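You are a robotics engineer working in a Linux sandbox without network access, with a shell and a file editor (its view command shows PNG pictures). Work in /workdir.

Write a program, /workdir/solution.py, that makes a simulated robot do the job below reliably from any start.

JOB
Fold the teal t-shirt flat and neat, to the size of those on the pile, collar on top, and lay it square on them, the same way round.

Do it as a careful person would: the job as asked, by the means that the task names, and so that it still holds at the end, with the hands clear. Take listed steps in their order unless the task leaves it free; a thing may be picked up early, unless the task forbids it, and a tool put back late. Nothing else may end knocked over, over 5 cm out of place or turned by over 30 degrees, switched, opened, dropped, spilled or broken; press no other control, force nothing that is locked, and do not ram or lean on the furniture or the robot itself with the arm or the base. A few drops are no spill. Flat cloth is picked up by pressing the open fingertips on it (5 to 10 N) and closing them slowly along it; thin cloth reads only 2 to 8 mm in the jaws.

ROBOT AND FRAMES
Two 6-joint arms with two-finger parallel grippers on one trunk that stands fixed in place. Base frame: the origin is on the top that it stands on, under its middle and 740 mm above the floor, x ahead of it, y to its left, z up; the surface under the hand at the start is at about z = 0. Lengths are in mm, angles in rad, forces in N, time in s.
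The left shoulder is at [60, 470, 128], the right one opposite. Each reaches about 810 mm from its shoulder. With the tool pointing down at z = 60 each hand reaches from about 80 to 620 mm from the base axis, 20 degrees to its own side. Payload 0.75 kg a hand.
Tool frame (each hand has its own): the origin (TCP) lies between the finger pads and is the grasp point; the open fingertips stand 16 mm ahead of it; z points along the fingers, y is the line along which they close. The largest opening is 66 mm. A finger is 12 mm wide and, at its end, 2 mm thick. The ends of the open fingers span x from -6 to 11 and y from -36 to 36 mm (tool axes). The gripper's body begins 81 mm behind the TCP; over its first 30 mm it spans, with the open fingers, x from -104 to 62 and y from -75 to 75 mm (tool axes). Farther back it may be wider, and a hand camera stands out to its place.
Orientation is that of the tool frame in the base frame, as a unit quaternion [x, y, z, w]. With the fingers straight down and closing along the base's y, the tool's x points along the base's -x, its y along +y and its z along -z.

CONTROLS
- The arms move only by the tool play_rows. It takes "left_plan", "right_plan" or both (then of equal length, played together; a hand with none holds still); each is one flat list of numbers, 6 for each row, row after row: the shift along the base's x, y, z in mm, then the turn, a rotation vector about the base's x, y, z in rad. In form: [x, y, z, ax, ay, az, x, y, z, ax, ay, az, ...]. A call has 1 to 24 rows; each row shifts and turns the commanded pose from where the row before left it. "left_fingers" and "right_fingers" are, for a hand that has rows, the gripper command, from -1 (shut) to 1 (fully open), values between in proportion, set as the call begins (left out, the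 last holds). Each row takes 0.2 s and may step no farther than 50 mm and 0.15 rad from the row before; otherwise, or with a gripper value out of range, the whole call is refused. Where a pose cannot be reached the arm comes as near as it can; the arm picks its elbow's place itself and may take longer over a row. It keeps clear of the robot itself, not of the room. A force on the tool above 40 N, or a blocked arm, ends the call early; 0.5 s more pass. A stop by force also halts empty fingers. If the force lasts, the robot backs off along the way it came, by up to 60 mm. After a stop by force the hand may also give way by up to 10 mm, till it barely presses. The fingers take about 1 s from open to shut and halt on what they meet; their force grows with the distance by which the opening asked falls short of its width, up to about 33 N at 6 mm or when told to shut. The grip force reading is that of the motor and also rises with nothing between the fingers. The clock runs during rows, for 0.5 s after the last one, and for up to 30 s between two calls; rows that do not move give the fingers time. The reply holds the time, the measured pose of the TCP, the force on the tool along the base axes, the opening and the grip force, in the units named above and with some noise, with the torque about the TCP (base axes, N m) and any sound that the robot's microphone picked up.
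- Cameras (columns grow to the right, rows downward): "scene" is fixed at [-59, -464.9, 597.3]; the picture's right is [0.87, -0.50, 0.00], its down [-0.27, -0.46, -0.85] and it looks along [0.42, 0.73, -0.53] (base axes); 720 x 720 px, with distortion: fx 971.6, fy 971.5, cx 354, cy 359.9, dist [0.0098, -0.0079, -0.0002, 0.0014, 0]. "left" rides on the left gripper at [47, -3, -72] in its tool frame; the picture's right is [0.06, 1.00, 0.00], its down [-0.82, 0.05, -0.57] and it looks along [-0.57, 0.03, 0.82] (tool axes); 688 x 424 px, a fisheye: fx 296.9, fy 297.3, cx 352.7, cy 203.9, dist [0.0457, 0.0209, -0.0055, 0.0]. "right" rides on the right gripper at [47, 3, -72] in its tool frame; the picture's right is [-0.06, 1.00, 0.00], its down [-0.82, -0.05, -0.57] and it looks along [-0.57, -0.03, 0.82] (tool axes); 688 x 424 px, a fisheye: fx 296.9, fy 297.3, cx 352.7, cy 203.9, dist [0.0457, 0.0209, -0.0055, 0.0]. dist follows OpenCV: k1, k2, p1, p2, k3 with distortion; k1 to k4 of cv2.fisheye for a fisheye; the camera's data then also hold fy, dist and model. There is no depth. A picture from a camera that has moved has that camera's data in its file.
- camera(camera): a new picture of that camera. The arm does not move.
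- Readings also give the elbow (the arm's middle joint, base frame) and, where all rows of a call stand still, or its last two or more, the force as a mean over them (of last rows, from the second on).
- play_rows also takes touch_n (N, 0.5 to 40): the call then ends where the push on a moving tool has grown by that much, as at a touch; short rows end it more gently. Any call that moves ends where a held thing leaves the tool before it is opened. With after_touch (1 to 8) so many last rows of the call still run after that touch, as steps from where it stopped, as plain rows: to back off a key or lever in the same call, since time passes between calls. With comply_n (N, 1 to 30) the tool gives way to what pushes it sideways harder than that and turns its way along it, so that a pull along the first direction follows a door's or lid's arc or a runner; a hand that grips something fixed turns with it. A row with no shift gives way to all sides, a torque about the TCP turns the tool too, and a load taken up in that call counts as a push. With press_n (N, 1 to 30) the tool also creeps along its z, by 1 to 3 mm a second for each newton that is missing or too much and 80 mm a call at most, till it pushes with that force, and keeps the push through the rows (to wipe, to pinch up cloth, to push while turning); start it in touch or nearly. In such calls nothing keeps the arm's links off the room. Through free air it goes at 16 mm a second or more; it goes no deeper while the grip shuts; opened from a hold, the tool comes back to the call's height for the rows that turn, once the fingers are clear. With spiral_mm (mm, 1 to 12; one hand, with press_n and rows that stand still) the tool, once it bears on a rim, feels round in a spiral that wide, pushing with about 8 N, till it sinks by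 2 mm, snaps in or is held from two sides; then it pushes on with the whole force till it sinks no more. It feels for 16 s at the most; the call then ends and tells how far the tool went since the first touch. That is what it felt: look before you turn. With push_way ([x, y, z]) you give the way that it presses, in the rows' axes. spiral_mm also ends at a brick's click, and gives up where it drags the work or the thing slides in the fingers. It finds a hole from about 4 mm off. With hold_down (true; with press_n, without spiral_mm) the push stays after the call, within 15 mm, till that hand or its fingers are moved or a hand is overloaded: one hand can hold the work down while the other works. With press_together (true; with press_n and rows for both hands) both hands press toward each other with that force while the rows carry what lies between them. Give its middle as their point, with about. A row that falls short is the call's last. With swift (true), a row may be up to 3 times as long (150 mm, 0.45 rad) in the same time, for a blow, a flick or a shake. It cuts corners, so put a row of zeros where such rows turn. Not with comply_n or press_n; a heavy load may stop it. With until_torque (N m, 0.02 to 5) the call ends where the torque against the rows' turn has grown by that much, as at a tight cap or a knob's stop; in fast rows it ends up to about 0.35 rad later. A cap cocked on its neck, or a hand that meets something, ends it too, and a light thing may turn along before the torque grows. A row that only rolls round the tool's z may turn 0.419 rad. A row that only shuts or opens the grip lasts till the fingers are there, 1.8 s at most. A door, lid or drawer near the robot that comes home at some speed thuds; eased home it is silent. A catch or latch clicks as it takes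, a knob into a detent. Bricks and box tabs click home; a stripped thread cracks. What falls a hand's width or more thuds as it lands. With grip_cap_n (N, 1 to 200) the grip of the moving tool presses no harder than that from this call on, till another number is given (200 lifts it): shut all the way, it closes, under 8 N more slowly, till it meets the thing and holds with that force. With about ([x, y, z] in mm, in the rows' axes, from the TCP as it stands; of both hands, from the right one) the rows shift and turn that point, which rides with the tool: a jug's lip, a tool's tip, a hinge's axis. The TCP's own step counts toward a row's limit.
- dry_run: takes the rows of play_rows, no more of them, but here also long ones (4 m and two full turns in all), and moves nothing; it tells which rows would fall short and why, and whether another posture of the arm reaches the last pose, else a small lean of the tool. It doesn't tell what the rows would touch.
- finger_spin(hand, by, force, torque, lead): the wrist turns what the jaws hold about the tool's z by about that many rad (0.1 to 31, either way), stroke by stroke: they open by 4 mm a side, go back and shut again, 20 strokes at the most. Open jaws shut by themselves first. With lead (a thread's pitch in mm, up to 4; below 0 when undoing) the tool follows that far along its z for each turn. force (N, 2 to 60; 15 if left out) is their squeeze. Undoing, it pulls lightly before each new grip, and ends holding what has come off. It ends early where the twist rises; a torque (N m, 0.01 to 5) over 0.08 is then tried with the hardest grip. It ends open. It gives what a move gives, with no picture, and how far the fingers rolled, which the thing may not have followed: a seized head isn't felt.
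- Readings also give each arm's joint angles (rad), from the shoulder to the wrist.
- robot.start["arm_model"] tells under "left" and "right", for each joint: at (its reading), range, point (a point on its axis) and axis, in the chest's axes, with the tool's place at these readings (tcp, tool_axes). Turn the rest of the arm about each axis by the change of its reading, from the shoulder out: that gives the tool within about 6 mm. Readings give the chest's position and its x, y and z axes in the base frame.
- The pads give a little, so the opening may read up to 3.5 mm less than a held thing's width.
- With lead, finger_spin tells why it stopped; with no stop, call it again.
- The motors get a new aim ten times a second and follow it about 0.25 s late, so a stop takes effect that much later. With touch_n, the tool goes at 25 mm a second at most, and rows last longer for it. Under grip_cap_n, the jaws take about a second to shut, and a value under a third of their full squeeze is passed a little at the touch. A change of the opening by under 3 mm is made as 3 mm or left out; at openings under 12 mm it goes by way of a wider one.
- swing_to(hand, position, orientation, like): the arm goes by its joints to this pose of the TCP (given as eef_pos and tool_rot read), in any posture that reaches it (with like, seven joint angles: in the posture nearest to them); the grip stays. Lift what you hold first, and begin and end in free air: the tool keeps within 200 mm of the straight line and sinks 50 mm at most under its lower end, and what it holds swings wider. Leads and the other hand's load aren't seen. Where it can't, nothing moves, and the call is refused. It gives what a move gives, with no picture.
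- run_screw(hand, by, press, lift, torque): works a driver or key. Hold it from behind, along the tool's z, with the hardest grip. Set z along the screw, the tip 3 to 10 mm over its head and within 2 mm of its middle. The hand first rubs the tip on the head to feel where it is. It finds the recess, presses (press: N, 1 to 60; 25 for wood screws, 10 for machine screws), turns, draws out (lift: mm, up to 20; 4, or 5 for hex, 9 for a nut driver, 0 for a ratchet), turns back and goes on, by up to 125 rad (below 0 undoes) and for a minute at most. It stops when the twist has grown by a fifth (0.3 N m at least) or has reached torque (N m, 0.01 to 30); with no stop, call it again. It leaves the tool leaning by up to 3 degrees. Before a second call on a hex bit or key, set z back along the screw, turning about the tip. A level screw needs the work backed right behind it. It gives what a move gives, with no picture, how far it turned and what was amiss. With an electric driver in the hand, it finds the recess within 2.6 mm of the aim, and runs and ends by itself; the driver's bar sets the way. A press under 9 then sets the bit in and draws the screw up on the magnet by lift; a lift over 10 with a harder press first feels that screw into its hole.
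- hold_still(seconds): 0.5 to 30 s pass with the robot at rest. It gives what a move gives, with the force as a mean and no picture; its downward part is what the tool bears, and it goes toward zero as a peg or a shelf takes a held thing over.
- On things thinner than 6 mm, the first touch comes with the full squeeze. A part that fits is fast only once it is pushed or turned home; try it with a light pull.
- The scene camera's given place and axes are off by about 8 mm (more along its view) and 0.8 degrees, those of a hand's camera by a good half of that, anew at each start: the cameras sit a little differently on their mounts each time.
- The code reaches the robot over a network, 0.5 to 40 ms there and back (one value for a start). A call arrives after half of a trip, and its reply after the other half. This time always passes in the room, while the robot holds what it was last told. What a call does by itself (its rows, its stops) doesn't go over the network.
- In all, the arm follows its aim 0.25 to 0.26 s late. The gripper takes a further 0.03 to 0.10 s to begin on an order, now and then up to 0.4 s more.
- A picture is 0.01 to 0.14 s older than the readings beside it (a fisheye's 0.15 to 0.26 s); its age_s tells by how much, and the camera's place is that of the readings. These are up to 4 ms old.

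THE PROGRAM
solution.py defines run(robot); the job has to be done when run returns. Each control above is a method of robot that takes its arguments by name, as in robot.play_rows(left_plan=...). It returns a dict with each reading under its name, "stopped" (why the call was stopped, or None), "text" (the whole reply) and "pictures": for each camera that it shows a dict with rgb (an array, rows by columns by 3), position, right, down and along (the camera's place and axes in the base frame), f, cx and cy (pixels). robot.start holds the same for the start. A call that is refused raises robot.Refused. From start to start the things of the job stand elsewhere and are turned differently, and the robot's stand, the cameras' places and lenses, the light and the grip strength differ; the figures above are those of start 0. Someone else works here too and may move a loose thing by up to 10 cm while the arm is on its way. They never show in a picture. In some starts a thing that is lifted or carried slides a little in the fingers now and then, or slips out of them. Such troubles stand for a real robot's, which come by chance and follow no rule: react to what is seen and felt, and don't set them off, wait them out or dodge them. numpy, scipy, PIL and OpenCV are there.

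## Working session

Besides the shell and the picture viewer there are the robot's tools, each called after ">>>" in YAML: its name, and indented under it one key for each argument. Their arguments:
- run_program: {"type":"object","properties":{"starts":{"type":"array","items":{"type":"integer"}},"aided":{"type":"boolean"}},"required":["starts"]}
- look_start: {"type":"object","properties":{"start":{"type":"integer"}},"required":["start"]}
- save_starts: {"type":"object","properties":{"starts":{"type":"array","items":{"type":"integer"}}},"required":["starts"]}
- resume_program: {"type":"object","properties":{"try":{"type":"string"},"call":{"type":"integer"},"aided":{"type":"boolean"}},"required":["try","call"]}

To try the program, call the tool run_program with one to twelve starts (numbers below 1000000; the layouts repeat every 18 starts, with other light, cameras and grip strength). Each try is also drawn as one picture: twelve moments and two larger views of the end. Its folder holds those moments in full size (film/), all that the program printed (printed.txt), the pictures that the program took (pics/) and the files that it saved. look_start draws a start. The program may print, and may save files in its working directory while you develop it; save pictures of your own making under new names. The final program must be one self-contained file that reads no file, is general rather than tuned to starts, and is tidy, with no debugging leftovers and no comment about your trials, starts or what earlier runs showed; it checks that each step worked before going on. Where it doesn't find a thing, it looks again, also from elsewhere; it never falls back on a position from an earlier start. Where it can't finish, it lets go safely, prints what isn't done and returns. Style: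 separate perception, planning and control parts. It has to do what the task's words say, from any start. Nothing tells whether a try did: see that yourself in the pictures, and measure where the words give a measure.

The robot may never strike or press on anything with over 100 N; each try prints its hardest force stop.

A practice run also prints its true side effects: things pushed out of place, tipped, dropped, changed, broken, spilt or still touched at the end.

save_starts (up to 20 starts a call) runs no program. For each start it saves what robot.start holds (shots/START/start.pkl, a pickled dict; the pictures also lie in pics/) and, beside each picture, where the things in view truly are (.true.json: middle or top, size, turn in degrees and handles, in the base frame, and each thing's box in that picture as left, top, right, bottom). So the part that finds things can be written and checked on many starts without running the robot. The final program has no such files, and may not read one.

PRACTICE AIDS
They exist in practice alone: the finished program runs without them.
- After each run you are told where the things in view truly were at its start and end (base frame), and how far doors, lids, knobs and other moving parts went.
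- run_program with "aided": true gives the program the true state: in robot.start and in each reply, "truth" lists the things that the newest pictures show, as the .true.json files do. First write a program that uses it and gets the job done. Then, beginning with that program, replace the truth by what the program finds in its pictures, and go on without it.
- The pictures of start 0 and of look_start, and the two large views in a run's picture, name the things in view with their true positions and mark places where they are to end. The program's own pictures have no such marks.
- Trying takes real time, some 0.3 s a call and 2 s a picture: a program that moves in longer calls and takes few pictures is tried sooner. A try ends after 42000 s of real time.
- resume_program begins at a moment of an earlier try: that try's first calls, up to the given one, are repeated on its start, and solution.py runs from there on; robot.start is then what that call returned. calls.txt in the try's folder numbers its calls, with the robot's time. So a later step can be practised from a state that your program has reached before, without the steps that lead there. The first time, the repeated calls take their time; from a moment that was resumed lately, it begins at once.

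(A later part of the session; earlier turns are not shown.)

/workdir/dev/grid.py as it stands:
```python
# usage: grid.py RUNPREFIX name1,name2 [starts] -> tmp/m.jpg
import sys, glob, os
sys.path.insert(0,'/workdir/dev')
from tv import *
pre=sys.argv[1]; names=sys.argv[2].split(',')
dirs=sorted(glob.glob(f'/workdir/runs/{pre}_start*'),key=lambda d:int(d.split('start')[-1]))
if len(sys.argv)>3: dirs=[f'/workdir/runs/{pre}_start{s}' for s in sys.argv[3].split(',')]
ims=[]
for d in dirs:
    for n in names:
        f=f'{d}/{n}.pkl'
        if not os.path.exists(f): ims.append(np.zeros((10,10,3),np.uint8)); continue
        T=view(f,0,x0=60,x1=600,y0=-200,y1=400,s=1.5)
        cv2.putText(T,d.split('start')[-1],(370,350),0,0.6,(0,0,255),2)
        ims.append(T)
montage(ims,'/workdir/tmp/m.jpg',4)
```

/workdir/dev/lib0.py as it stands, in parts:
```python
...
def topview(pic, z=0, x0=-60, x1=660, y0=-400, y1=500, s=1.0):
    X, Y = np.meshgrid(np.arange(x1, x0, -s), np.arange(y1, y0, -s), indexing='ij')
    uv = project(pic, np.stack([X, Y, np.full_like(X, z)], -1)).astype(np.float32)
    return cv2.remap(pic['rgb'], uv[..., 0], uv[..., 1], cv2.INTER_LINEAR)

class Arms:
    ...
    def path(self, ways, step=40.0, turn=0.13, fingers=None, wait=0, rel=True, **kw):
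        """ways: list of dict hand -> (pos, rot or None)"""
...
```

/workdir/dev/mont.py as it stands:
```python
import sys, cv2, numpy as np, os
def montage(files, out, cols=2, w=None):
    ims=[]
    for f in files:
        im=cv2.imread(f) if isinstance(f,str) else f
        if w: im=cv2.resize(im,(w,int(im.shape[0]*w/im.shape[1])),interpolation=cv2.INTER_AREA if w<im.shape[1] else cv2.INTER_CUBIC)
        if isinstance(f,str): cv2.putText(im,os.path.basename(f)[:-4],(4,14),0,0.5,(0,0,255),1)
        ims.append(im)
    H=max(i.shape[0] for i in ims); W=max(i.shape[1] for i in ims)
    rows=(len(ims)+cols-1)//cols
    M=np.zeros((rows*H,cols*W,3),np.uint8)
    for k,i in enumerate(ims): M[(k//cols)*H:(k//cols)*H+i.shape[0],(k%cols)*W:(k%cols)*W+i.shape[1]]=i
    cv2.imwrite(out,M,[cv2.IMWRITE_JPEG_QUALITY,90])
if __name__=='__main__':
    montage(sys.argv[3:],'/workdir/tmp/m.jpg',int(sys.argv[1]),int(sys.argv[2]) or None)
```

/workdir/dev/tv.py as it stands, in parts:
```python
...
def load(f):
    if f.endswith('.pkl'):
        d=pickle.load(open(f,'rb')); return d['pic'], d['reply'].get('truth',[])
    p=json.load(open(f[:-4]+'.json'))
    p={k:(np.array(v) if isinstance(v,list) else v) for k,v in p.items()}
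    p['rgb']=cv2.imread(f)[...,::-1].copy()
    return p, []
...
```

```bash
cd /workdir; python3 dev/grid.py 007 A,B,C0,C2 16,14,4,10; cat shots/0/pics/000_right.true.json; cat runs/007_start16/printed.txt | head -40
```

```text
{"time_s": 0.0, "things": [{"name": "teal t-shirt", "centre": [312.0, 22.0, 24.0], "corners": [[367.0, -72.0, 4.0], [411.0, 88.0, 34.0], [201.0, 86.0, 11.0], [201.0, -67.0, 6.0]], "top_z": 69.0, "own_corners": [[281.0, 36.0, 1.0], [272.0, 12.0, 1.0], [329.0, -67.0, 1.0], [214.0, 90.0, 1.0]], "lies_open": 0.25, "neck": [322.0, 68.0, 1.0], "box": [386, -98, 639, 168]}, {"name": "folded teal t-shirt", "centre": [137.0, -228.0, 49.0], "corners": [[55.0, -335.0, 48.0], [253.0, -284.0, 54.0], [188.0, -110.0, 56.0], [6.0, -204.0, 49.0]], "top_z": 60.0, "box": [54, -160, 400, 41]}, {"name": "folded teal t-shirt", "centre": [143.0, -226.0, 29.0], "corners": [[64.0, -335.0, 30.0], [260.0, -281.0, 33.0], [191.0, -108.0, 36.0], [13.0, -205.0, 31.0]], "top_z": 39.0, "box": [186, -113, 398, 10]}, {"name": "folded teal t-shirt", "centre": [135.0, -223.0, 9.0], "corners": [[52.0, -327.0, 11.0], [248.0, -282.0, 16.0], [188.0, -108.0, 17.0], [7.0, -196.0, 12.0]], "top_z": 19.0}, {"name": "lint roller", "centre": [503.0, 508.0, 25.0], "size": [217.0, 51.0, 51.0], "yaw": -78.0, "tilt": 0, "foot_top_z": [0.0, 51.0], "handles": [[492.0, 563.0, 25.0]], "box": [682, 196, 707, 203]}]}pinch 7.7 {'left': ([1.0, -3.0, 1.0], 10, np.float64(0.0), 4.6), 'right': ([2.0, 1.0, 2.0], 15, np.float64(0.0), 4.9)}
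hang t=13.1 w=208 stop= | l p=[176 352 398] e=[ 6 -4 15] F=[ 2 -4  5] g=4.6 | r p=[168 -89 393] e=[-1  8  9] F=[1 9 4] g=4.9
hang {'top_z': 408, 'own_corners': [[171, 257, 122], [165, -13, 130], [168, -84, 375], [175, 347, 388]], 'lies_open': 0.18, 'neck': [188, 130, 294]}
laidA t=17.4 w=274 stop= | l p=[434 289  48] e=[-14  -7  -6] F=[-5 -1  1] g=4.6 | r p=[ 438 -154   63] e=[-10   1   9] F=[0 3 3] g=4.9
A {'top_z': 38, 'own_corners': [[217, 208, 0], [224, -74, -1], [461, -164, 14], [480, 289, 5]], 'lies_open': 0.68, 'neck': [399, 57, 2]}
pinch 30.8 {'left': ([2.0, -2.0, 1.0], 46, np.float64(0.0), 1.9), 'right': ([1.0, 7.0, 1.0], -44, np.float64(0.0), 3.4)}
hangB t=35.7 w=426 stop= | l p=[264 284 495] e=[ 9 -7  2] F=[ 0  0 -5] g=1.9 | r p=[258  -5 488] e=[ 3 13  0] F=[3 5 4] g=3.4
hangB {'top_z': 501, 'own_corners': [[270, 279, 484], [264, -1, 480], [265, -44, 155], [234, 300, 137]], 'lies_open': 0.14, 'neck': [243, 104, 72]}
laidB t=42.9 w=499 stop= | l p=[509 252  43] e=[-10  -2   5] F=[ 0 -2  2] g=1.5 | r p=[472 -38  44] e=[-9 -3  6] F=[2 5 1] g=3.4
B {'top_z': 26, 'own_corners': [[514, 245, 20], [478, -49, 14], [209, -96, -1], [230, 333, 7]], 'lies_open': 0.86, 'neck': [120, 104, 1]}
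pinch 62.5 {'right': ([-0.0, 4.0, 2.0], 179, np.float64(-5.0), 7.2)}
pinch 80.5 {'right': ([1.0, 3.0, 2.0], -1, np.float64(0.0), 1.9)}
C0 {'top_z': 45, 'own_corners': [[543, 240, 15], [480, 116, 17], [278, 137, 15], [234, 331, 7]], 'lies_open': 0.63, 'neck': [130, 98, 0]}
pinch 100.4 {'left': ([-76.0, -22.0, 110.0], 179, np.float64(-12.5), 0.0)}
pinch 116.2 {'left': ([2.0, -1.0, 1.0], -1, np.float64(0.0), 2.3)}
C2 {'top_z': 46, 'own_corners': [[542, 167, 13], [473, 119, 18], [275, 117, 11], [230, 13, 14]], 'lies_open': 0.39, 'neck': [128, 105, 0]}
```

View /workdir/tmp/m.jpg

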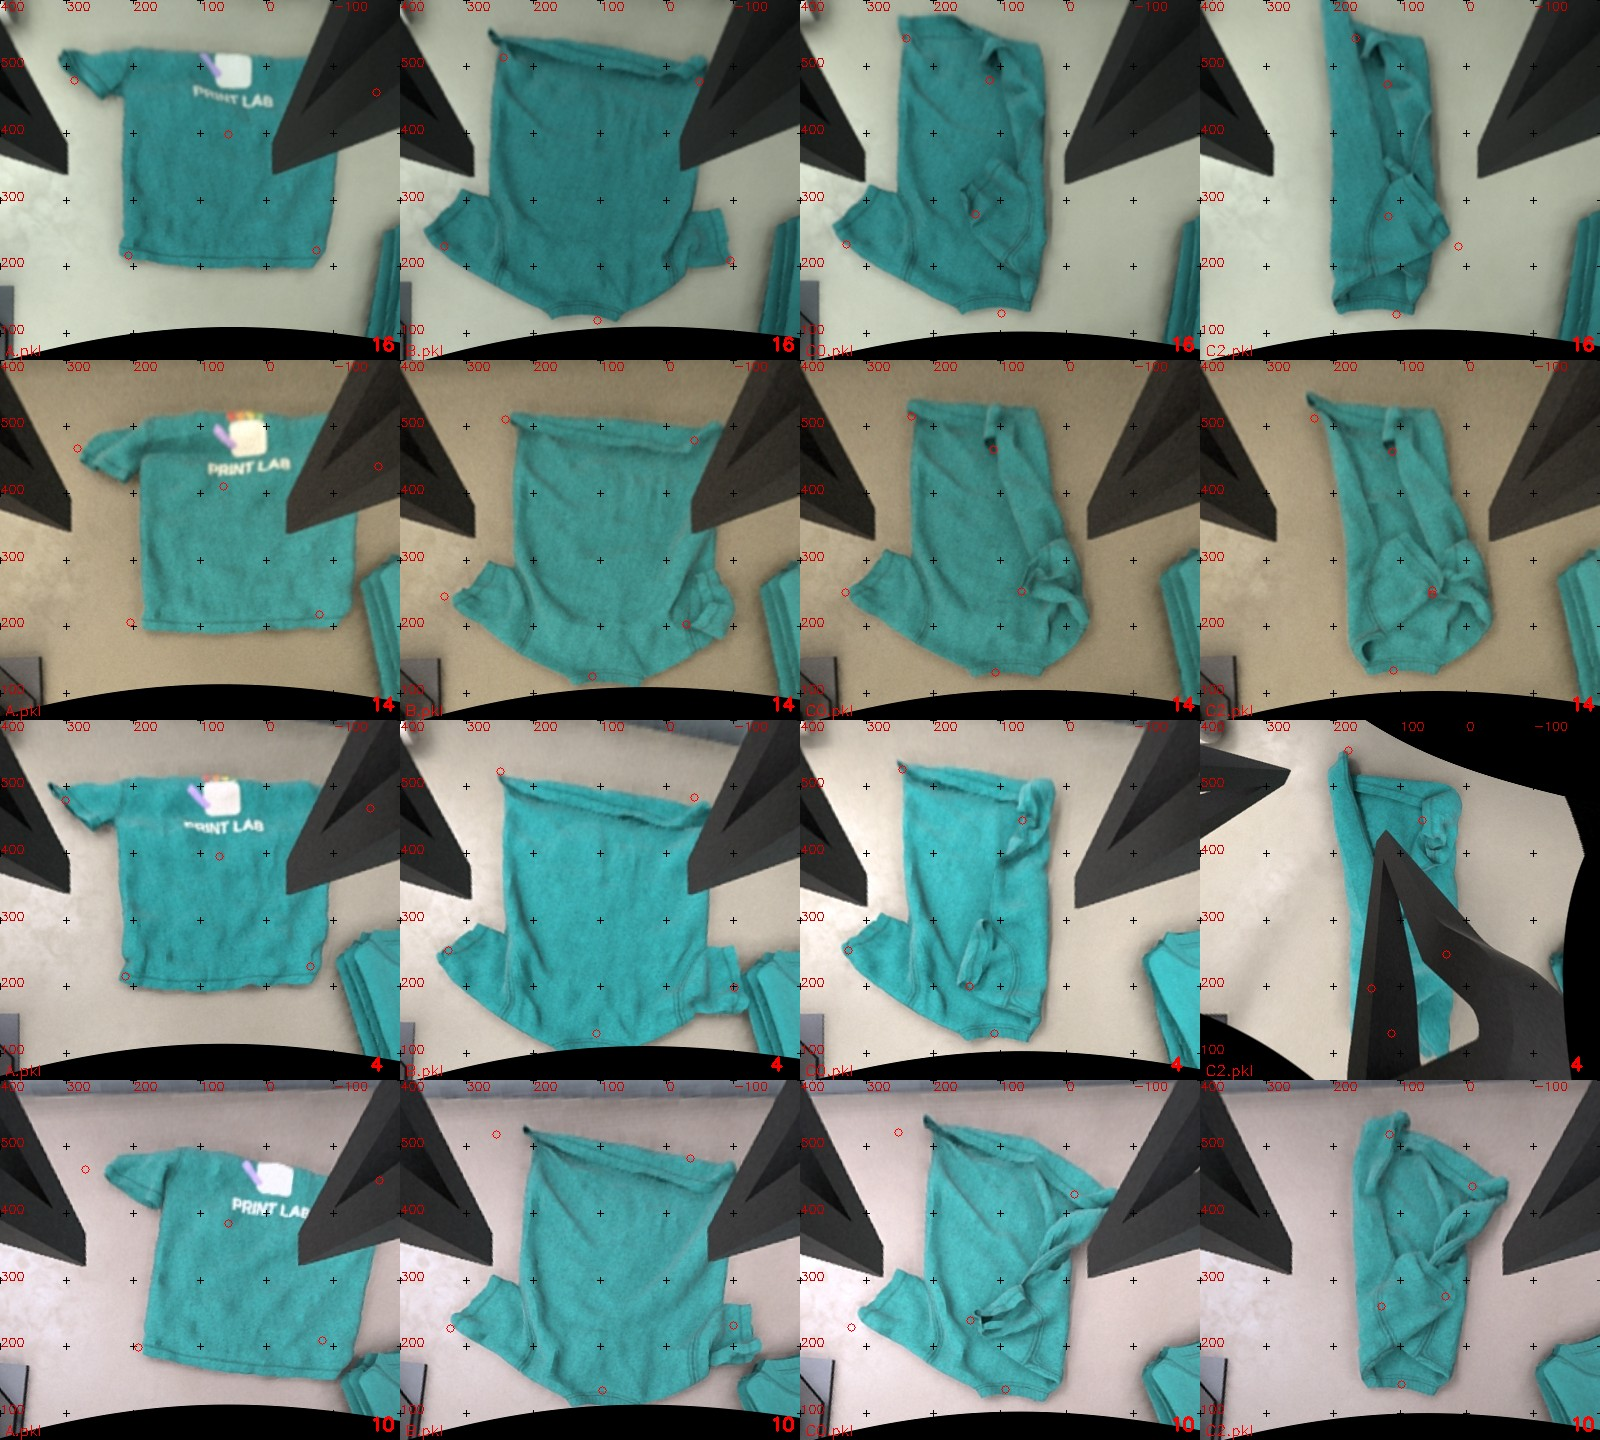

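```bash
cd /workdir; which gcc cc g++ clang; python3 -c "import numba" ; python3 - <<'E'
import json,glob,numpy as np,math
for s in range(18):
    th={}
    for c in ['scene','left','right']:
        for t in json.load(open(f'shots/{s}/pics/000_{c}.true.json'))['things']: th[(t['name'],tuple(t['centre']))]=t
    p=sorted([t for t in th.values() if t['name'].startswith('folded')],key=lambda t:-t['top_z'])
    if not p: print(s,'none'); continue
    c=np.array(p[0]['corners'])
    print(s,len(p),p[0]['centre'],p[0]['top_z'],c[:,:2].astype(int).tolist(), np.round([np.linalg.norm(c[i,:2]-c[i-1,:2]) for i in range(4)]))
E
ls runs/006_start0 runs/007_start16/film; cat runs/007_start16/calls.txt | head -20
```

```text
0 3 [137.0, -228.0, 49.0] 60.0 [[55, -335], [253, -284], [188, -110], [6, -204]] [140. 204. 186. 205.]
1 3 [158.0, -179.0, 44.0] 55.0 [[48, -258], [253, -267], [241, -81], [39, -119]] [139. 205. 186. 206.]
2 3 [119.0, -206.0, 43.0] 54.0 [[37, -313], [235, -262], [169, -87], [-13, -182]] [140. 204. 187. 205.]
3 3 [153.0, -257.0, 43.0] 54.0 [[196, -379], [273, -209], [77, -147], [19, -274]] [206. 187. 206. 140.]
4 3 [182.0, -222.0, 47.0] 58.0 [[91, -322], [293, -289], [244, -109], [54, -187]] [140. 205. 187. 205.]
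5 3 [213.0, -156.0, 41.0] 52.0 [[163, -282], [340, -179], [229, -29], [80, -170]] [139. 205. 187. 205.]
6 3 [103.0, -166.0, 48.0] 59.0 [[-4, -248], [201, -250], [182, -64], [-18, -109]] [140. 205. 187. 205.]
7 3 [202.0, -238.0, 46.0] 57.0 [[101, -327], [305, -316], [275, -132], [78, -190]] [139. 204. 186. 205.]
8 3 [134.0, -185.0, 43.0] 54.0 [[234, -267], [211, -82], [12, -131], [29, -270]] [205. 186. 205. 140.]
9 3 [85.0, -235.0, 49.0] 60.0 [[139, -353], [200, -177], [-1, -134], [-46, -266]] [204. 186. 206. 139.]
10 3 [142.0, -214.0, 41.0] 52.0 [[65, -325], [261, -265], [188, -94], [10, -196]] [140. 205. 186. 205.]
11 3 [103.0, -193.0, 46.0] 57.0 [[175, -301], [207, -117], [2, -106], [-22, -244]] [205. 187. 205. 140.]
12 3 [131.0, -211.0, 43.0] 54.0 [[180, -331], [247, -157], [48, -106], [-2, -237]] [205. 186. 205. 140.]
13 3 [135.0, -244.0, 48.0] 59.0 [[200, -356], [243, -174], [39, -151], [7, -287]] [205. 187. 205. 140.]
14 3 [186.0, -223.0, 39.0] 50.0 [[83, -311], [288, -302], [260, -117], [62, -173]] [140. 205. 187. 206.]
15 3 [95.0, -226.0, 46.0] 57.0 [[143, -346], [212, -173], [14, -120], [-38, -249]] [205. 186. 205. 139.]
16 3 [154.0, -261.0, 47.0] 58.0 [[226, -369], [257, -185], [52, -175], [29, -313]] [205. 187. 205. 140.]
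17 3 [192.0, -158.0, 44.0] 54.0 [[103, -261], [305, -221], [249, -43], [62, -127]] [140. 206. 187. 205.]
runs/006_start0:
ba.pkl
c_left_00.pkl
c_left_01.pkl
c_left_02.pkl
c_left_03.pkl
c_left_04.pkl
c_left_05.pkl
c_left_06.pkl
c_left_07.pkl
c_left_08.pkl
c_left_09.pkl
c_left_10.pkl
c_left_11.pkl
c_right_00.pkl
c_right_01.pkl
c_right_02.pkl
c_right_03.pkl
c_right_04.pkl
c_right_05.pkl
c_right_06.pkl
c_right_07.pkl
c_right_08.pkl
c_right_09.pkl
c_right_10.pkl
c_right_11.pkl
c_scene.pkl
calls.txt
film
film.png
pics
printed.txt
solution.py

runs/007_start16/film:
00_0s.png
01_13s.png
02_23s.png
03_36s.png
04_47s.png
05_50s.png
06_68s.png
07_75s.png
08_91s.png
09_96s.png
10_112s.png
11_126s.png
1 2.0 s play_rows
2 3.1 s play_rows
3 4.6 s play_rows
4 7.7 s play_rows
5 8.8 s play_rows
6 10.1 s play_rows
7 13.1 s play_rows
8 13.1 s camera
9 17.4 s play_rows
10 19.7 s play_rows
11 21.0 s play_rows
12 23.4 s play_rows
13 23.4 s camera
14 23.4 s camera
15 25.9 s play_rows
16 27.0 s play_rows
17 28.5 s play_rows
18 30.8 s play_rows
19 31.8 s play_rows
20 35.7 s play_rowswhich: no gcc in (/usr/local/sbin:/usr/local/bin:/usr/sbin:/usr/bin:/sbin:/bin)
which: no cc in (/usr/local/sbin:/usr/local/bin:/usr/sbin:/usr/bin:/sbin:/bin)
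which: no g++ in (/usr/local/sbin:/usr/local/bin:/usr/sbin:/usr/bin:/sbin:/bin)
which: no clang in (/usr/local/sbin:/usr/local/bin:/usr/sbin:/usr/bin:/sbin:/bin)
Traceback (most recent call last):
  File "<string>", line 1, in <module>
    import numba
ModuleNotFoundError: No module named 'numba'
```

View /workdir/runs/007_start16/film.png

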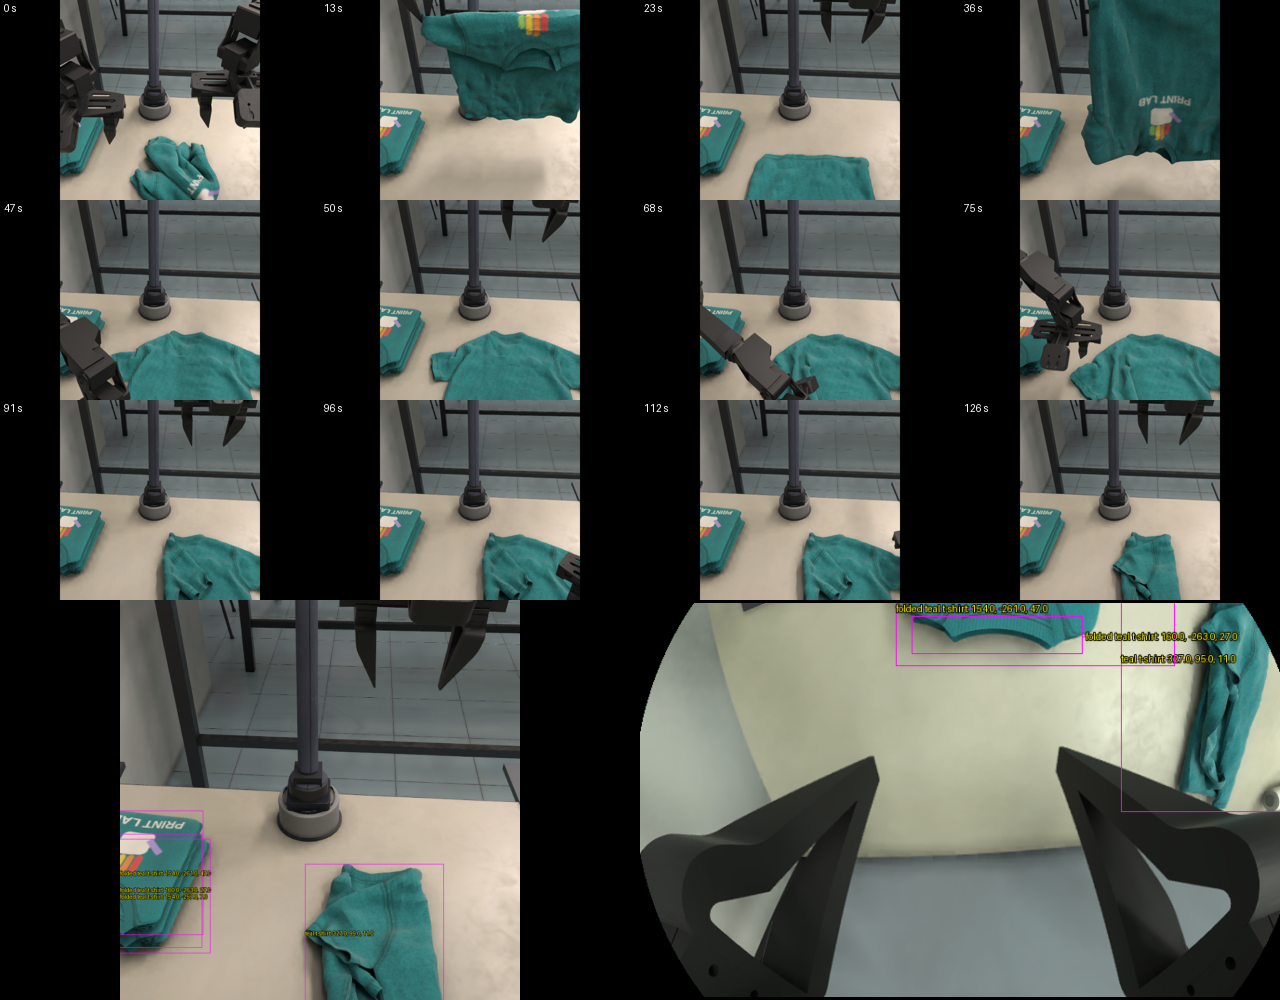

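```bash
cd /workdir; cat dev/e4.py | head -60; cat dev/ba.py; python3 - <<'E'
import sys; sys.path.insert(0,'dev')
from tv import *
ims=[]
for s in (5,13):
  for i in range(12):
    pic,tr=load(f'runs/006_start{s}/c_right_{i:02d}.pkl')
    ims.append(pic['rgb'][...,::-1].copy()); cv2.putText(ims[-1],f'{s} {i}',(5,20),0,.7,(0,0,255),2)
montage(ims[:12],'tmp/m.jpg',3,600)
E
```

```text
def run(robot):
    A = Arms(robot)
    print(time.strftime('%X'))
    A.shot('scene', 'c_scene')
    poses = [(170,130,340,0,0),(170,130,220,0,0),(170,130,120,0,0),(300,130,300,0,15),(300,280,320,-90,0),(420,100,250,-135,0),(330,0,200,-135,0),(250,0,200,-90,0),(200,-80,160,-90,0),(350,200,130,-135,0),(170,250,300,-30,0),(170,130,340,0,0)]
    for h, o, sg in (('left', 'right', 1), ('right', 'left', -1)):
        A.go(**{o: auto(o, [330, -sg * 480, 250])})
        for i, (x, y, z, yaw, lean) in enumerate(poses):
            if h == 'right' and i in (7, 8): x, y, yaw = x + 100, y + 150, -160
            if h == 'right' and i in (0, 1, 2, 11): x, y = 130, 180
            p = [x, sg * y, z]
            A.go(**{h: (p, orient(0, lean, 180)) if lean else auto(h, p, sg * yaw)}, wait=1)
            A.shot(h, f'c_{h}_{i:02d}')
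    A.report('end')
    print(time.strftime('%X'))
import pickle, glob, numpy as np, itertools, sys, os
exec(open('/workdir/dev/lib0.py').read())
from scipy.optimize import least_squares
from scipy.sparse import lil_matrix
np.set_printoptions(suppress=True, precision=1, linewidth=170)
def feats(pic, z=30):
    x1,y1,s=620,520,1.0
    T=topview(pic,z=z,x0=-120,x1=x1,y0=-520,y1=y1,s=s)
    rgb=pic['rgb'].astype(float)
    m=np.full(rgb.shape[:2],255,np.uint8)
    if pic['model']=='fisheye':
        cv2.fillPoly(m,[np.array([[0,220],[252,138],[268,178],[205,424],[0,424]]),np.array([[688,205],[462,128],[448,180],[510,424],[688,424]])],0)
        yy,xx=np.mgrid[:424,:688]; m[np.hypot(xx-352,yy-204)>335]=0
    M=topview(dict(pic,rgb=m),z=z,x0=-120,x1=x1,y0=-520,y1=y1,s=s)
    M=cv2.erode((M>250).astype(np.uint8),np.ones((9,9)))
    g=cv2.cvtColor(T,cv2.COLOR_RGB2GRAY)
    sift=cv2.SIFT_create(contrastThreshold=0.008)
    kp=sift.detect(g,M)
    seen=set(); k2=[]
    for k in kp:
        key=(round(k.pt[0],1),round(k.pt[1],1))
        if key in seen: continue
        seen.add(key); k.angle=0; k2.append(k)
    kp,de=sift.compute(g,k2)
    P=np.array([[x1-k.pt[1]*s,y1-k.pt[0]*s,z] for k in kp])
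    d=P-pic['position']; d/=np.linalg.norm(d,axis=1)[:,None]
    return P,d,de
def run(folder):
    files=sorted(glob.glob(folder+'/c_*.pkl'))
    D=[pickle.load(open(f,'rb')) for f in files]
    F=[feats(d['pic']) for d in D]
    bf=cv2.BFMatcher()
    I,J,A,B=[],[],[],[]
    for i,j in itertools.combinations(range(len(D)),2):
        ms=[m for m,n in bf.knnMatch(F[i][2],F[j][2],k=2) if m.distance<0.7*n.distance and np.linalg.norm(F[i][0][m.queryIdx]-F[j][0][m.trainIdx])<110]
        if len(ms)<8: continue
        for m in ms:
            I.append(i);J.append(j);A.append(F[i][1][m.queryIdx]);B.append(F[j][1][m.trainIdx])
    I,J,A,B=map(np.array,(I,J,A,B))
    C=np.array([d['pic']['position'] for d in D]); n=len(D)
    def tri(v,I,J,A,B):
        v=v.reshape(n,6); R=Rot.from_rotvec(v[:,:3],degrees=True).as_matrix(); c=C+v[:,3:]
        a=np.einsum('nij,nj->ni',R[I],A); b=np.einsum('nij,nj->ni',R[J],B)
        w=c[J]-c[I]; ab=(a*b).sum(1); wa=(w*a).sum(1); wb=(w*b).sum(1)
        s=(wa-ab*wb)/(1-ab**2+1e-9); t=(ab*wa-wb)/(1-ab**2+1e-9)
        nn=np.cross(a,w); nn/=np.linalg.norm(nn,axis=1)[:,None]+1e-9
        n2=np.cross(b,w); n2/=np.linalg.norm(n2,axis=1)[:,None]+1e-9
        e=0.5*((nn*b).sum(1)-(n2*a).sum(1))
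        return e*300, (c[I]+a*s[:,None]+c[J]+b*t[:,None])/2
    sig=np.tile([6,6,6,6,6,6.],(n,1))
    for k,f in enumerate(files):
        if 'scene' in f: sig[k]=[.6,.6,.6,6,6,6]
    v=np.zeros(n*6)
    far=np.linalg.norm(C[I]-C[J],axis=1)>40
    I,J,A,B=I[far],J[far],A[far],B[far]
    for sc in (10,4,2,1,0.7):
        def res(v):
            e=tri(v,I,J,A,B)[0]
            return np.r_[np.sign(e)*np.sqrt(np.log1p((e/sc)**2))*1.0,v/sig.ravel()]
        S=lil_matrix((len(I)+6*n,6*n),dtype=int)
        for k in range(6):
            S[np.arange(len(I)),I*6+k]=1; S[np.arange(len(I)),J*6+k]=1
        S[len(I)+np.arange(6*n),np.arange(6*n)]=1
        v=least_squares(res,v,jac_sparsity=S,max_nfev=25,x_scale=np.tile([1,1,1,5,5,5.],n)).x
    e,P=tri(v,I,J,A,B); ok=np.abs(e)<1.5
    print(folder,len(I),ok.mean(),np.median(np.abs(e)))
    v=v.reshape(n,6)
    for k,f in enumerate(files):
        p=D[k]['pic']; h='left' if 'left' in f else 'right'
        Rt=Rot.from_quat(D[k]['reply'][h+'_tool_rot'])
        q=np.array(D[k]['reply'][h+'_joint angles'])
        print(os.path.basename(f)[2:-4].ljust(9),str(int((ok&((I==k)|(J==k))).sum())).rjust(4),'base',v[k,:3],'tool',Rt.inv().apply(v[k,:3]),'dp',v[k,3:])
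    pickle.dump((files,v,I[ok],J[ok],A[ok],B[ok],P[ok]),open(folder+'/ba.pkl','wb'))
if __name__=='__main__':
    for f in sys.argv[1:]: run(f)
```

View /workdir/tmp/m.jpg

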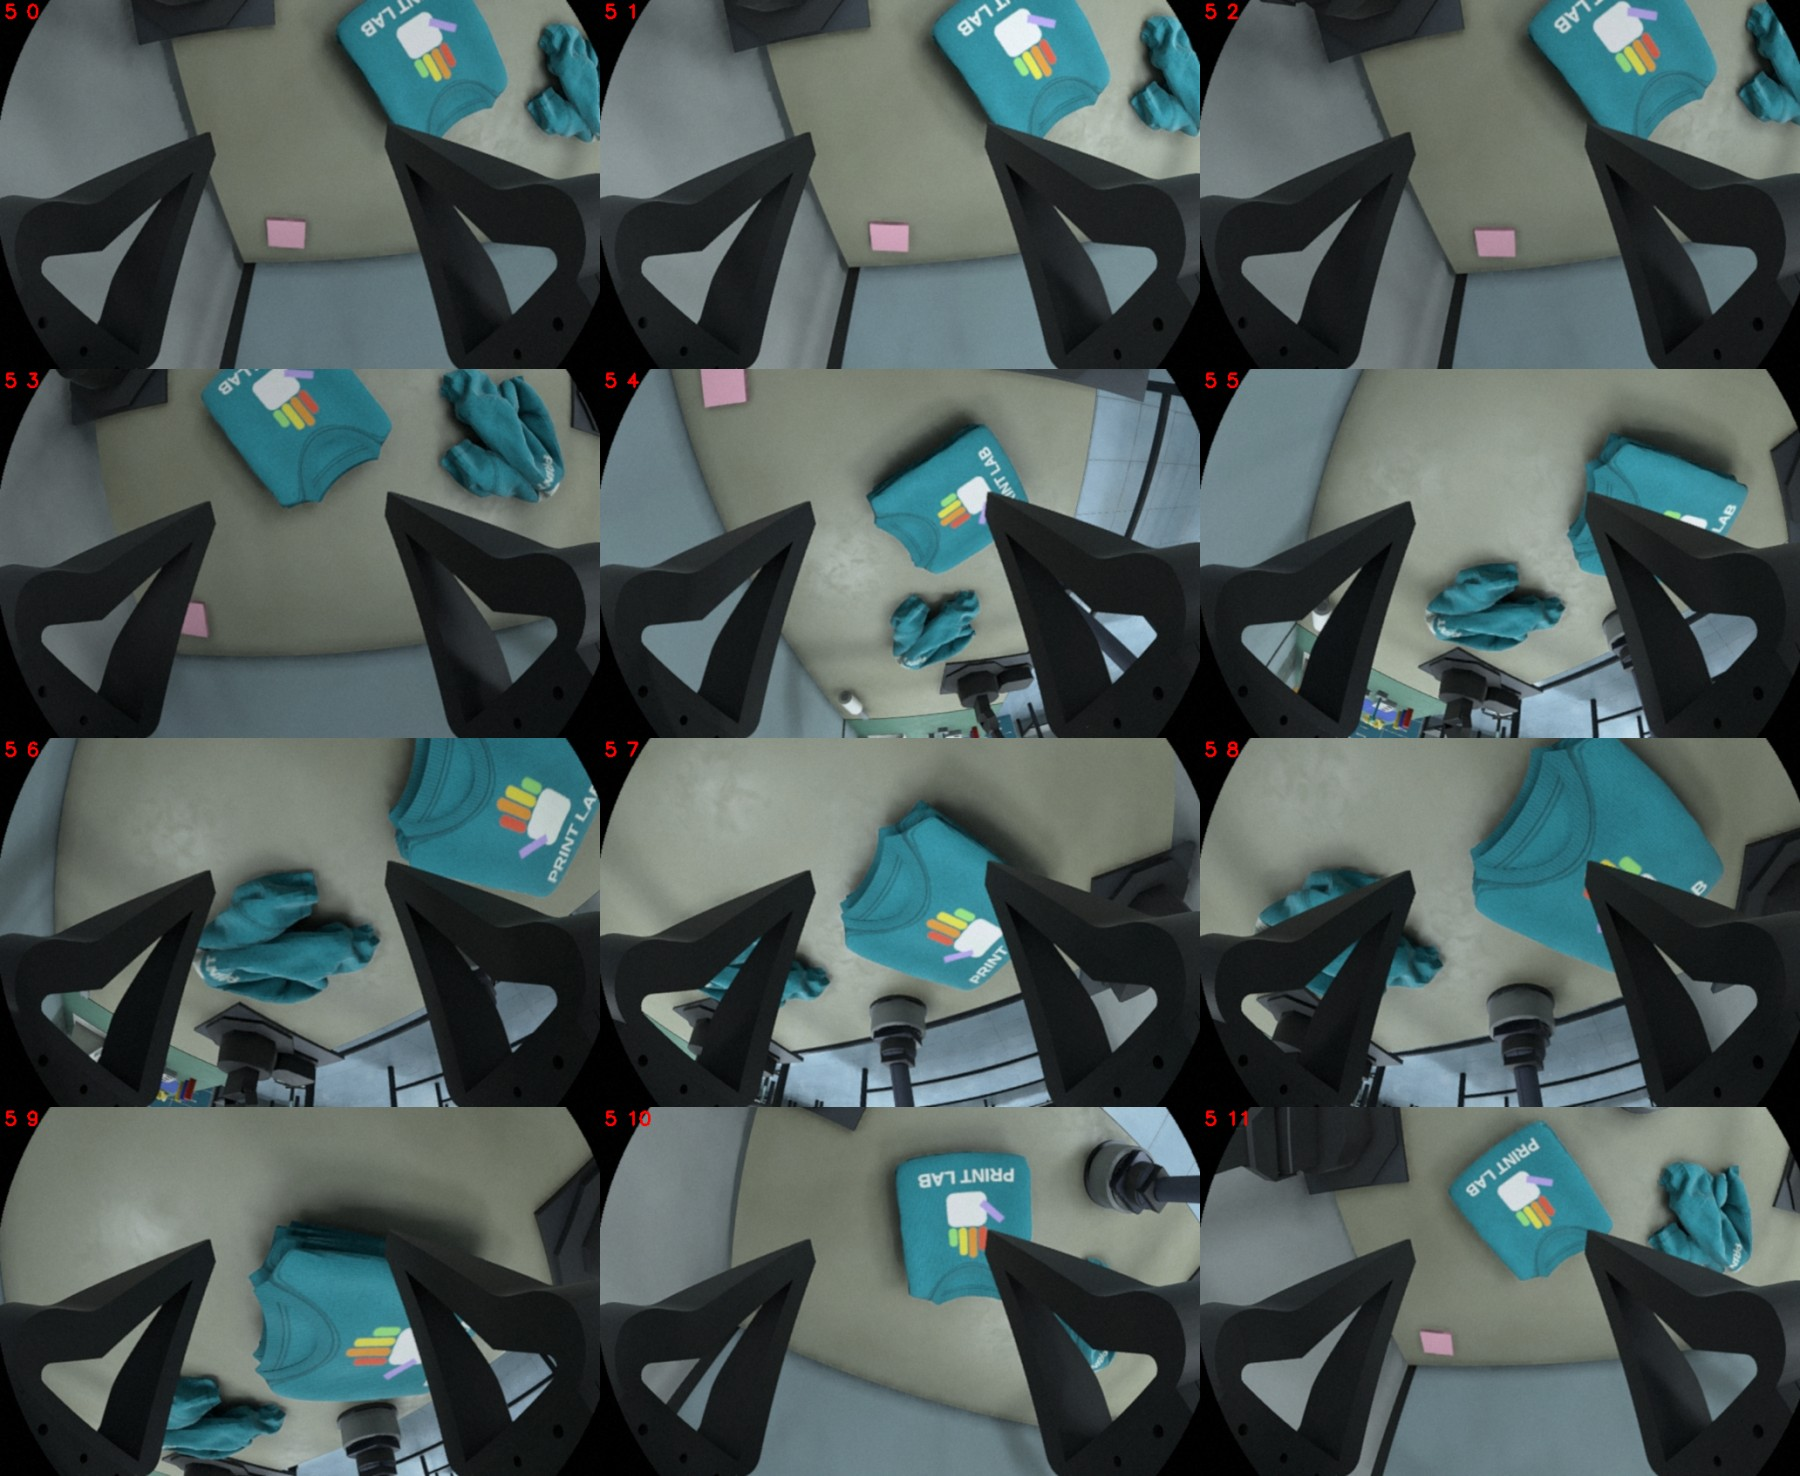

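```bash
cd /workdir; python3 - <<'E'
import sys; sys.path.insert(0,'dev')
from tv import *
ims=[]
for s,i in ((5,10),(5,11),(13,10),(8,11)):
    files,v,*_=pickle.load(open(f'runs/006_start{s}/ba.pkl','rb'))
    k=[j for j,f in enumerate(files) if f.endswith(f'right_{i:02d}.pkl')][0]
    pic,tr=load(f'runs/006_start{s}/c_right_{i:02d}.pkl')
    R=Rot.from_rotvec(v[k,:3],degrees=True)
    pic=dict(pic,position=pic['position']+v[k,3:],**{a:R.apply(pic[a]) for a in ('right','down','along')})
    t=max([t for t in tr if t['name'].startswith('folded')],key=lambda t:t['top_z'])
    c=t['centre']; x1=c[0]+170;y1=c[1]+170
    T=topview(pic,z=t['top_z']-3,x0=x1-340,x1=x1,y0=y1-340,y1=y1,s=.5)[...,::-1].copy()
    for p in t['corners']: cv2.circle(T,(int((y1-p[1])*2),int((x1-p[0])*2)),5,(0,0,255),1)
    cv2.line(T,(10,670),(210,670),(0,0,255),2)
    ims.append(T)
montage(ims,'tmp/m.jpg',2)
E
```

```text
Traceback (most recent call last):
  File "<stdin>", line 5, in <module>
FileNotFoundError: [Errno 2] No such file or directory: 'runs/006_start13/ba.pkl'
```

View /workdir/tmp/m.jpg

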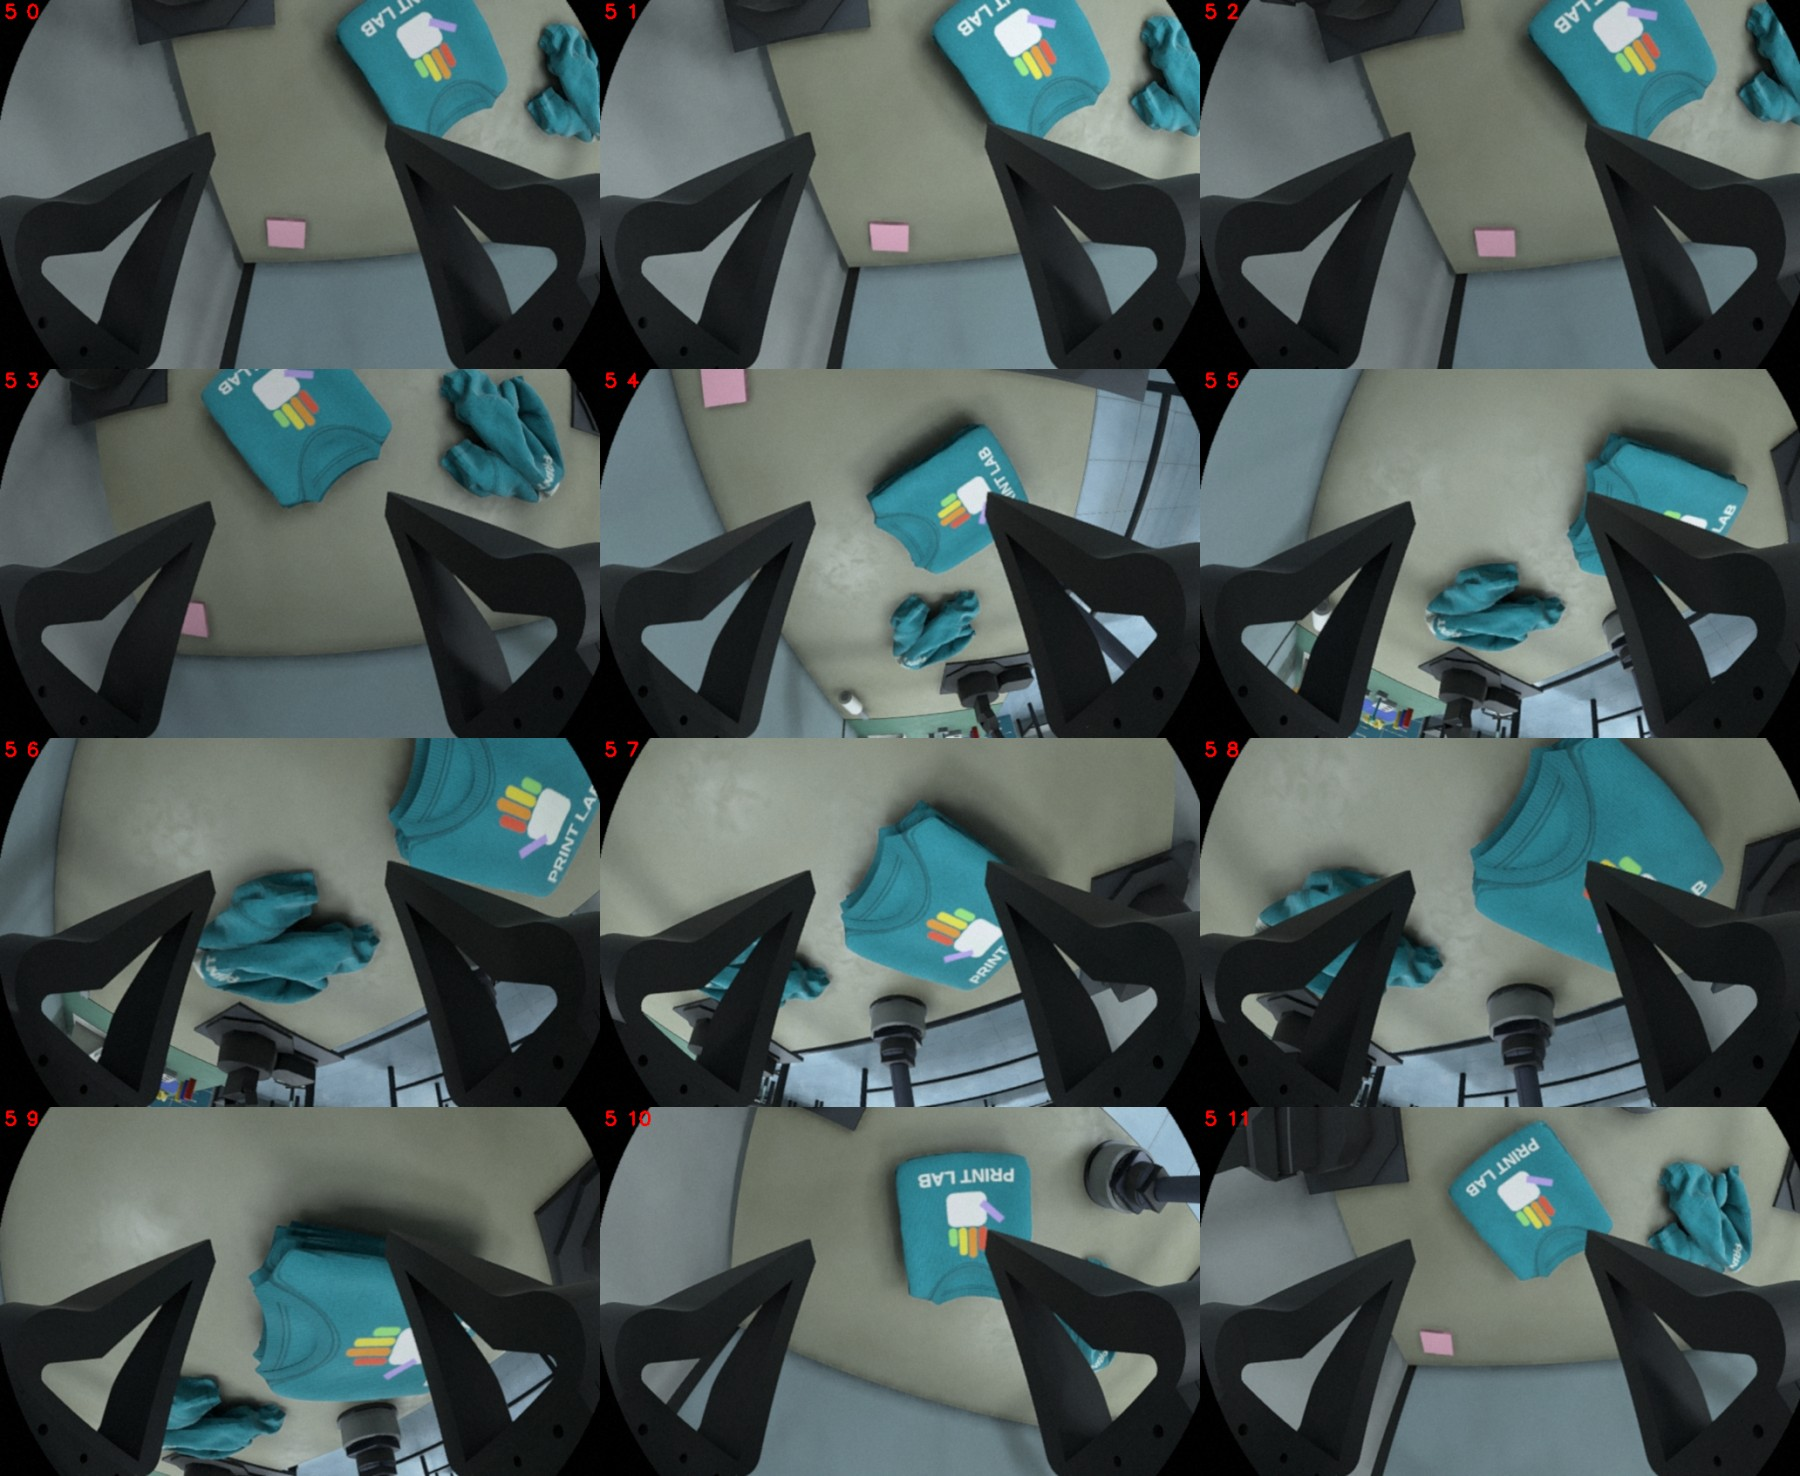

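```bash
cd /workdir; ls runs/006*/ba.pkl; python3 - <<'E'
import sys; sys.path.insert(0,'dev')
from tv import *
ims=[]
for s,i in ((5,10),(5,11)):
    files,v,*_=pickle.load(open(f'runs/006_start{s}/ba.pkl','rb'))
    k=[j for j,f in enumerate(files) if f.endswith(f'right_{i:02d}.pkl')][0]
    pic,tr=load(f'runs/006_start{s}/c_right_{i:02d}.pkl')
    R=Rot.from_rotvec(v[k,:3],degrees=True)
    pic=dict(pic,position=pic['position']+v[k,3:],**{a:R.apply(pic[a]) for a in ('right','down','along')})
    t=max([t for t in tr if t['name'].startswith('folded')],key=lambda t:t['top_z'])
    c=t['centre']; x1=c[0]+170;y1=c[1]+170
    T=topview(pic,z=t['top_z']-3,x0=x1-340,x1=x1,y0=y1-340,y1=y1,s=.5)[...,::-1].copy()
    for p in t['corners']: cv2.circle(T,(int((y1-p[1])*2),int((x1-p[0])*2)),5,(0,0,255),1)
    cv2.line(T,(10,670),(210,670),(0,0,255),2)
    ims.append(T)
montage(ims,'tmp/m2.jpg',2)
E
```

```text
runs/006_start0/ba.pkl
runs/006_start5/ba.pkl
```

View /workdir/tmp/m2.jpg

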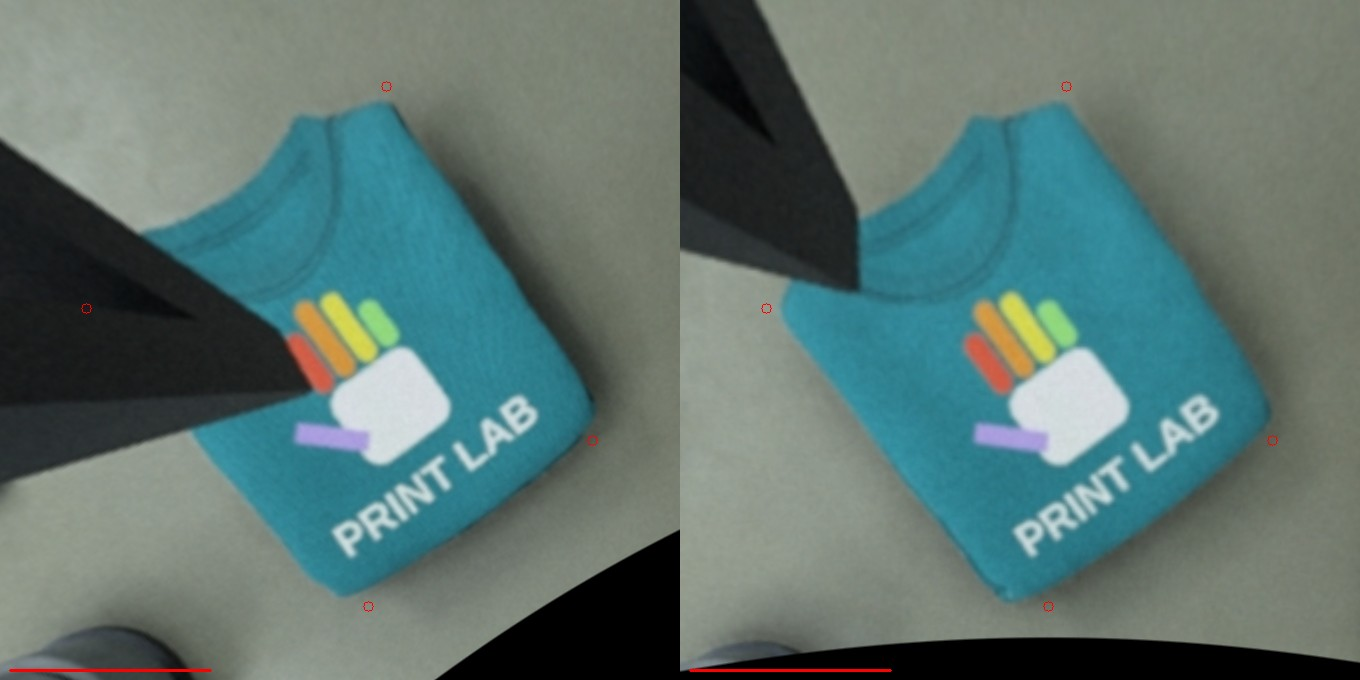

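```bash
cd /workdir
python3 - <<'E'
import sys,json; sys.path.insert(0,'dev')
from tv import *
for s in range(18):
    th={}
    for c in ['scene','left','right']:
        for t in json.load(open(f'shots/{s}/pics/000_{c}.true.json'))['things']: th[(t['name'],tuple(t['centre']))]=t
    t=[t for t in th.values() if 'own_corners' in t][0]; c=np.array(t['own_corners'])
    d=c[3]-c[2]; print(s,t['centre'][:2],round(math.degrees(math.atan2(d[1],d[0]))-90),c[2,:2],c[3,:2],end=' | ')
ims=[]
for s,i in ((5,0),(5,1),(0,1),(0,7)):
    files,v,*_=pickle.load(open(f'runs/006_start{s}/ba.pkl','rb'))
    k=[j for j,f in enumerate(files) if f.endswith(f'left_{i:02d}.pkl')][0]
    pic,tr=load(f'runs/006_start{s}/c_left_{i:02d}.pkl')
    R=Rot.from_rotvec(v[k,:3],degrees=True)
    pic=dict(pic,position=pic['position']+v[k,3:],**{a:R.apply(pic[a]) for a in ('right','down','along')})
    t=[t for t in tr if 'own_corners' in t][0]
    c=t['centre']; x1=c[0]+170;y1=c[1]+170
    T=topview(pic,z=10,x0=x1-340,x1=x1,y0=y1-340,y1=y1,s=.6)[...,::-1].copy()
    for p in t['own_corners']+[t['neck']]: cv2.circle(T,(int((y1-p[1])/.6),int((x1-p[0])/.6)),5,(0,0,255),1)
    ims.append(T)
montage(ims,'tmp/m.jpg',2)
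E
```

```text
0 [312.0, 22.0] 36 [329. -67.] [214.  90.] | 1 [338.0, 93.0] 13 [320.   5.] [275. 194.] | 2 [220.0, 99.0] 45 [250.  14.] [113. 152.] | 3 [220.0, 106.0] 62 [274.  33.] [102. 125.] | 4 [330.0, 46.0] 30 [338. -44.] [241. 125.] | 5 [225.0, 177.0] 48 [261.  93.] [116. 224.] | 6 [305.0, 108.0] 20 [297.  17.] [230. 200.] | 7 [219.0, 73.0] 13 [201. -16.] [156. 173.] | 8 [205.0, 139.0] 34 [219.  49.] [110. 211.] | 9 [335.0, 42.0] 40 [359. -45.] [233. 103.] | 10 [285.0, 159.0] 62 [340.  87.] [168. 179.] | 11 [327.0, 42.0] 22 [322. -48.] [250. 133.] | 12 [327.0, 69.0] 15 [311. -20.] [261. 168.] | 13 [286.0, -5.0] 18 [275. -95.] [215.  90.] | 14 [317.0, 104.0] 42 [343.  17.] [213. 162.] | 15 [342.0, 35.0] 30 [350. -55.] [253. 114.] | 16 [266.0, 68.0] 31 [275. -22.] [175. 145.] | 17 [322.0, 146.0] 8 [295.  59.] [267. 252.] | 
```

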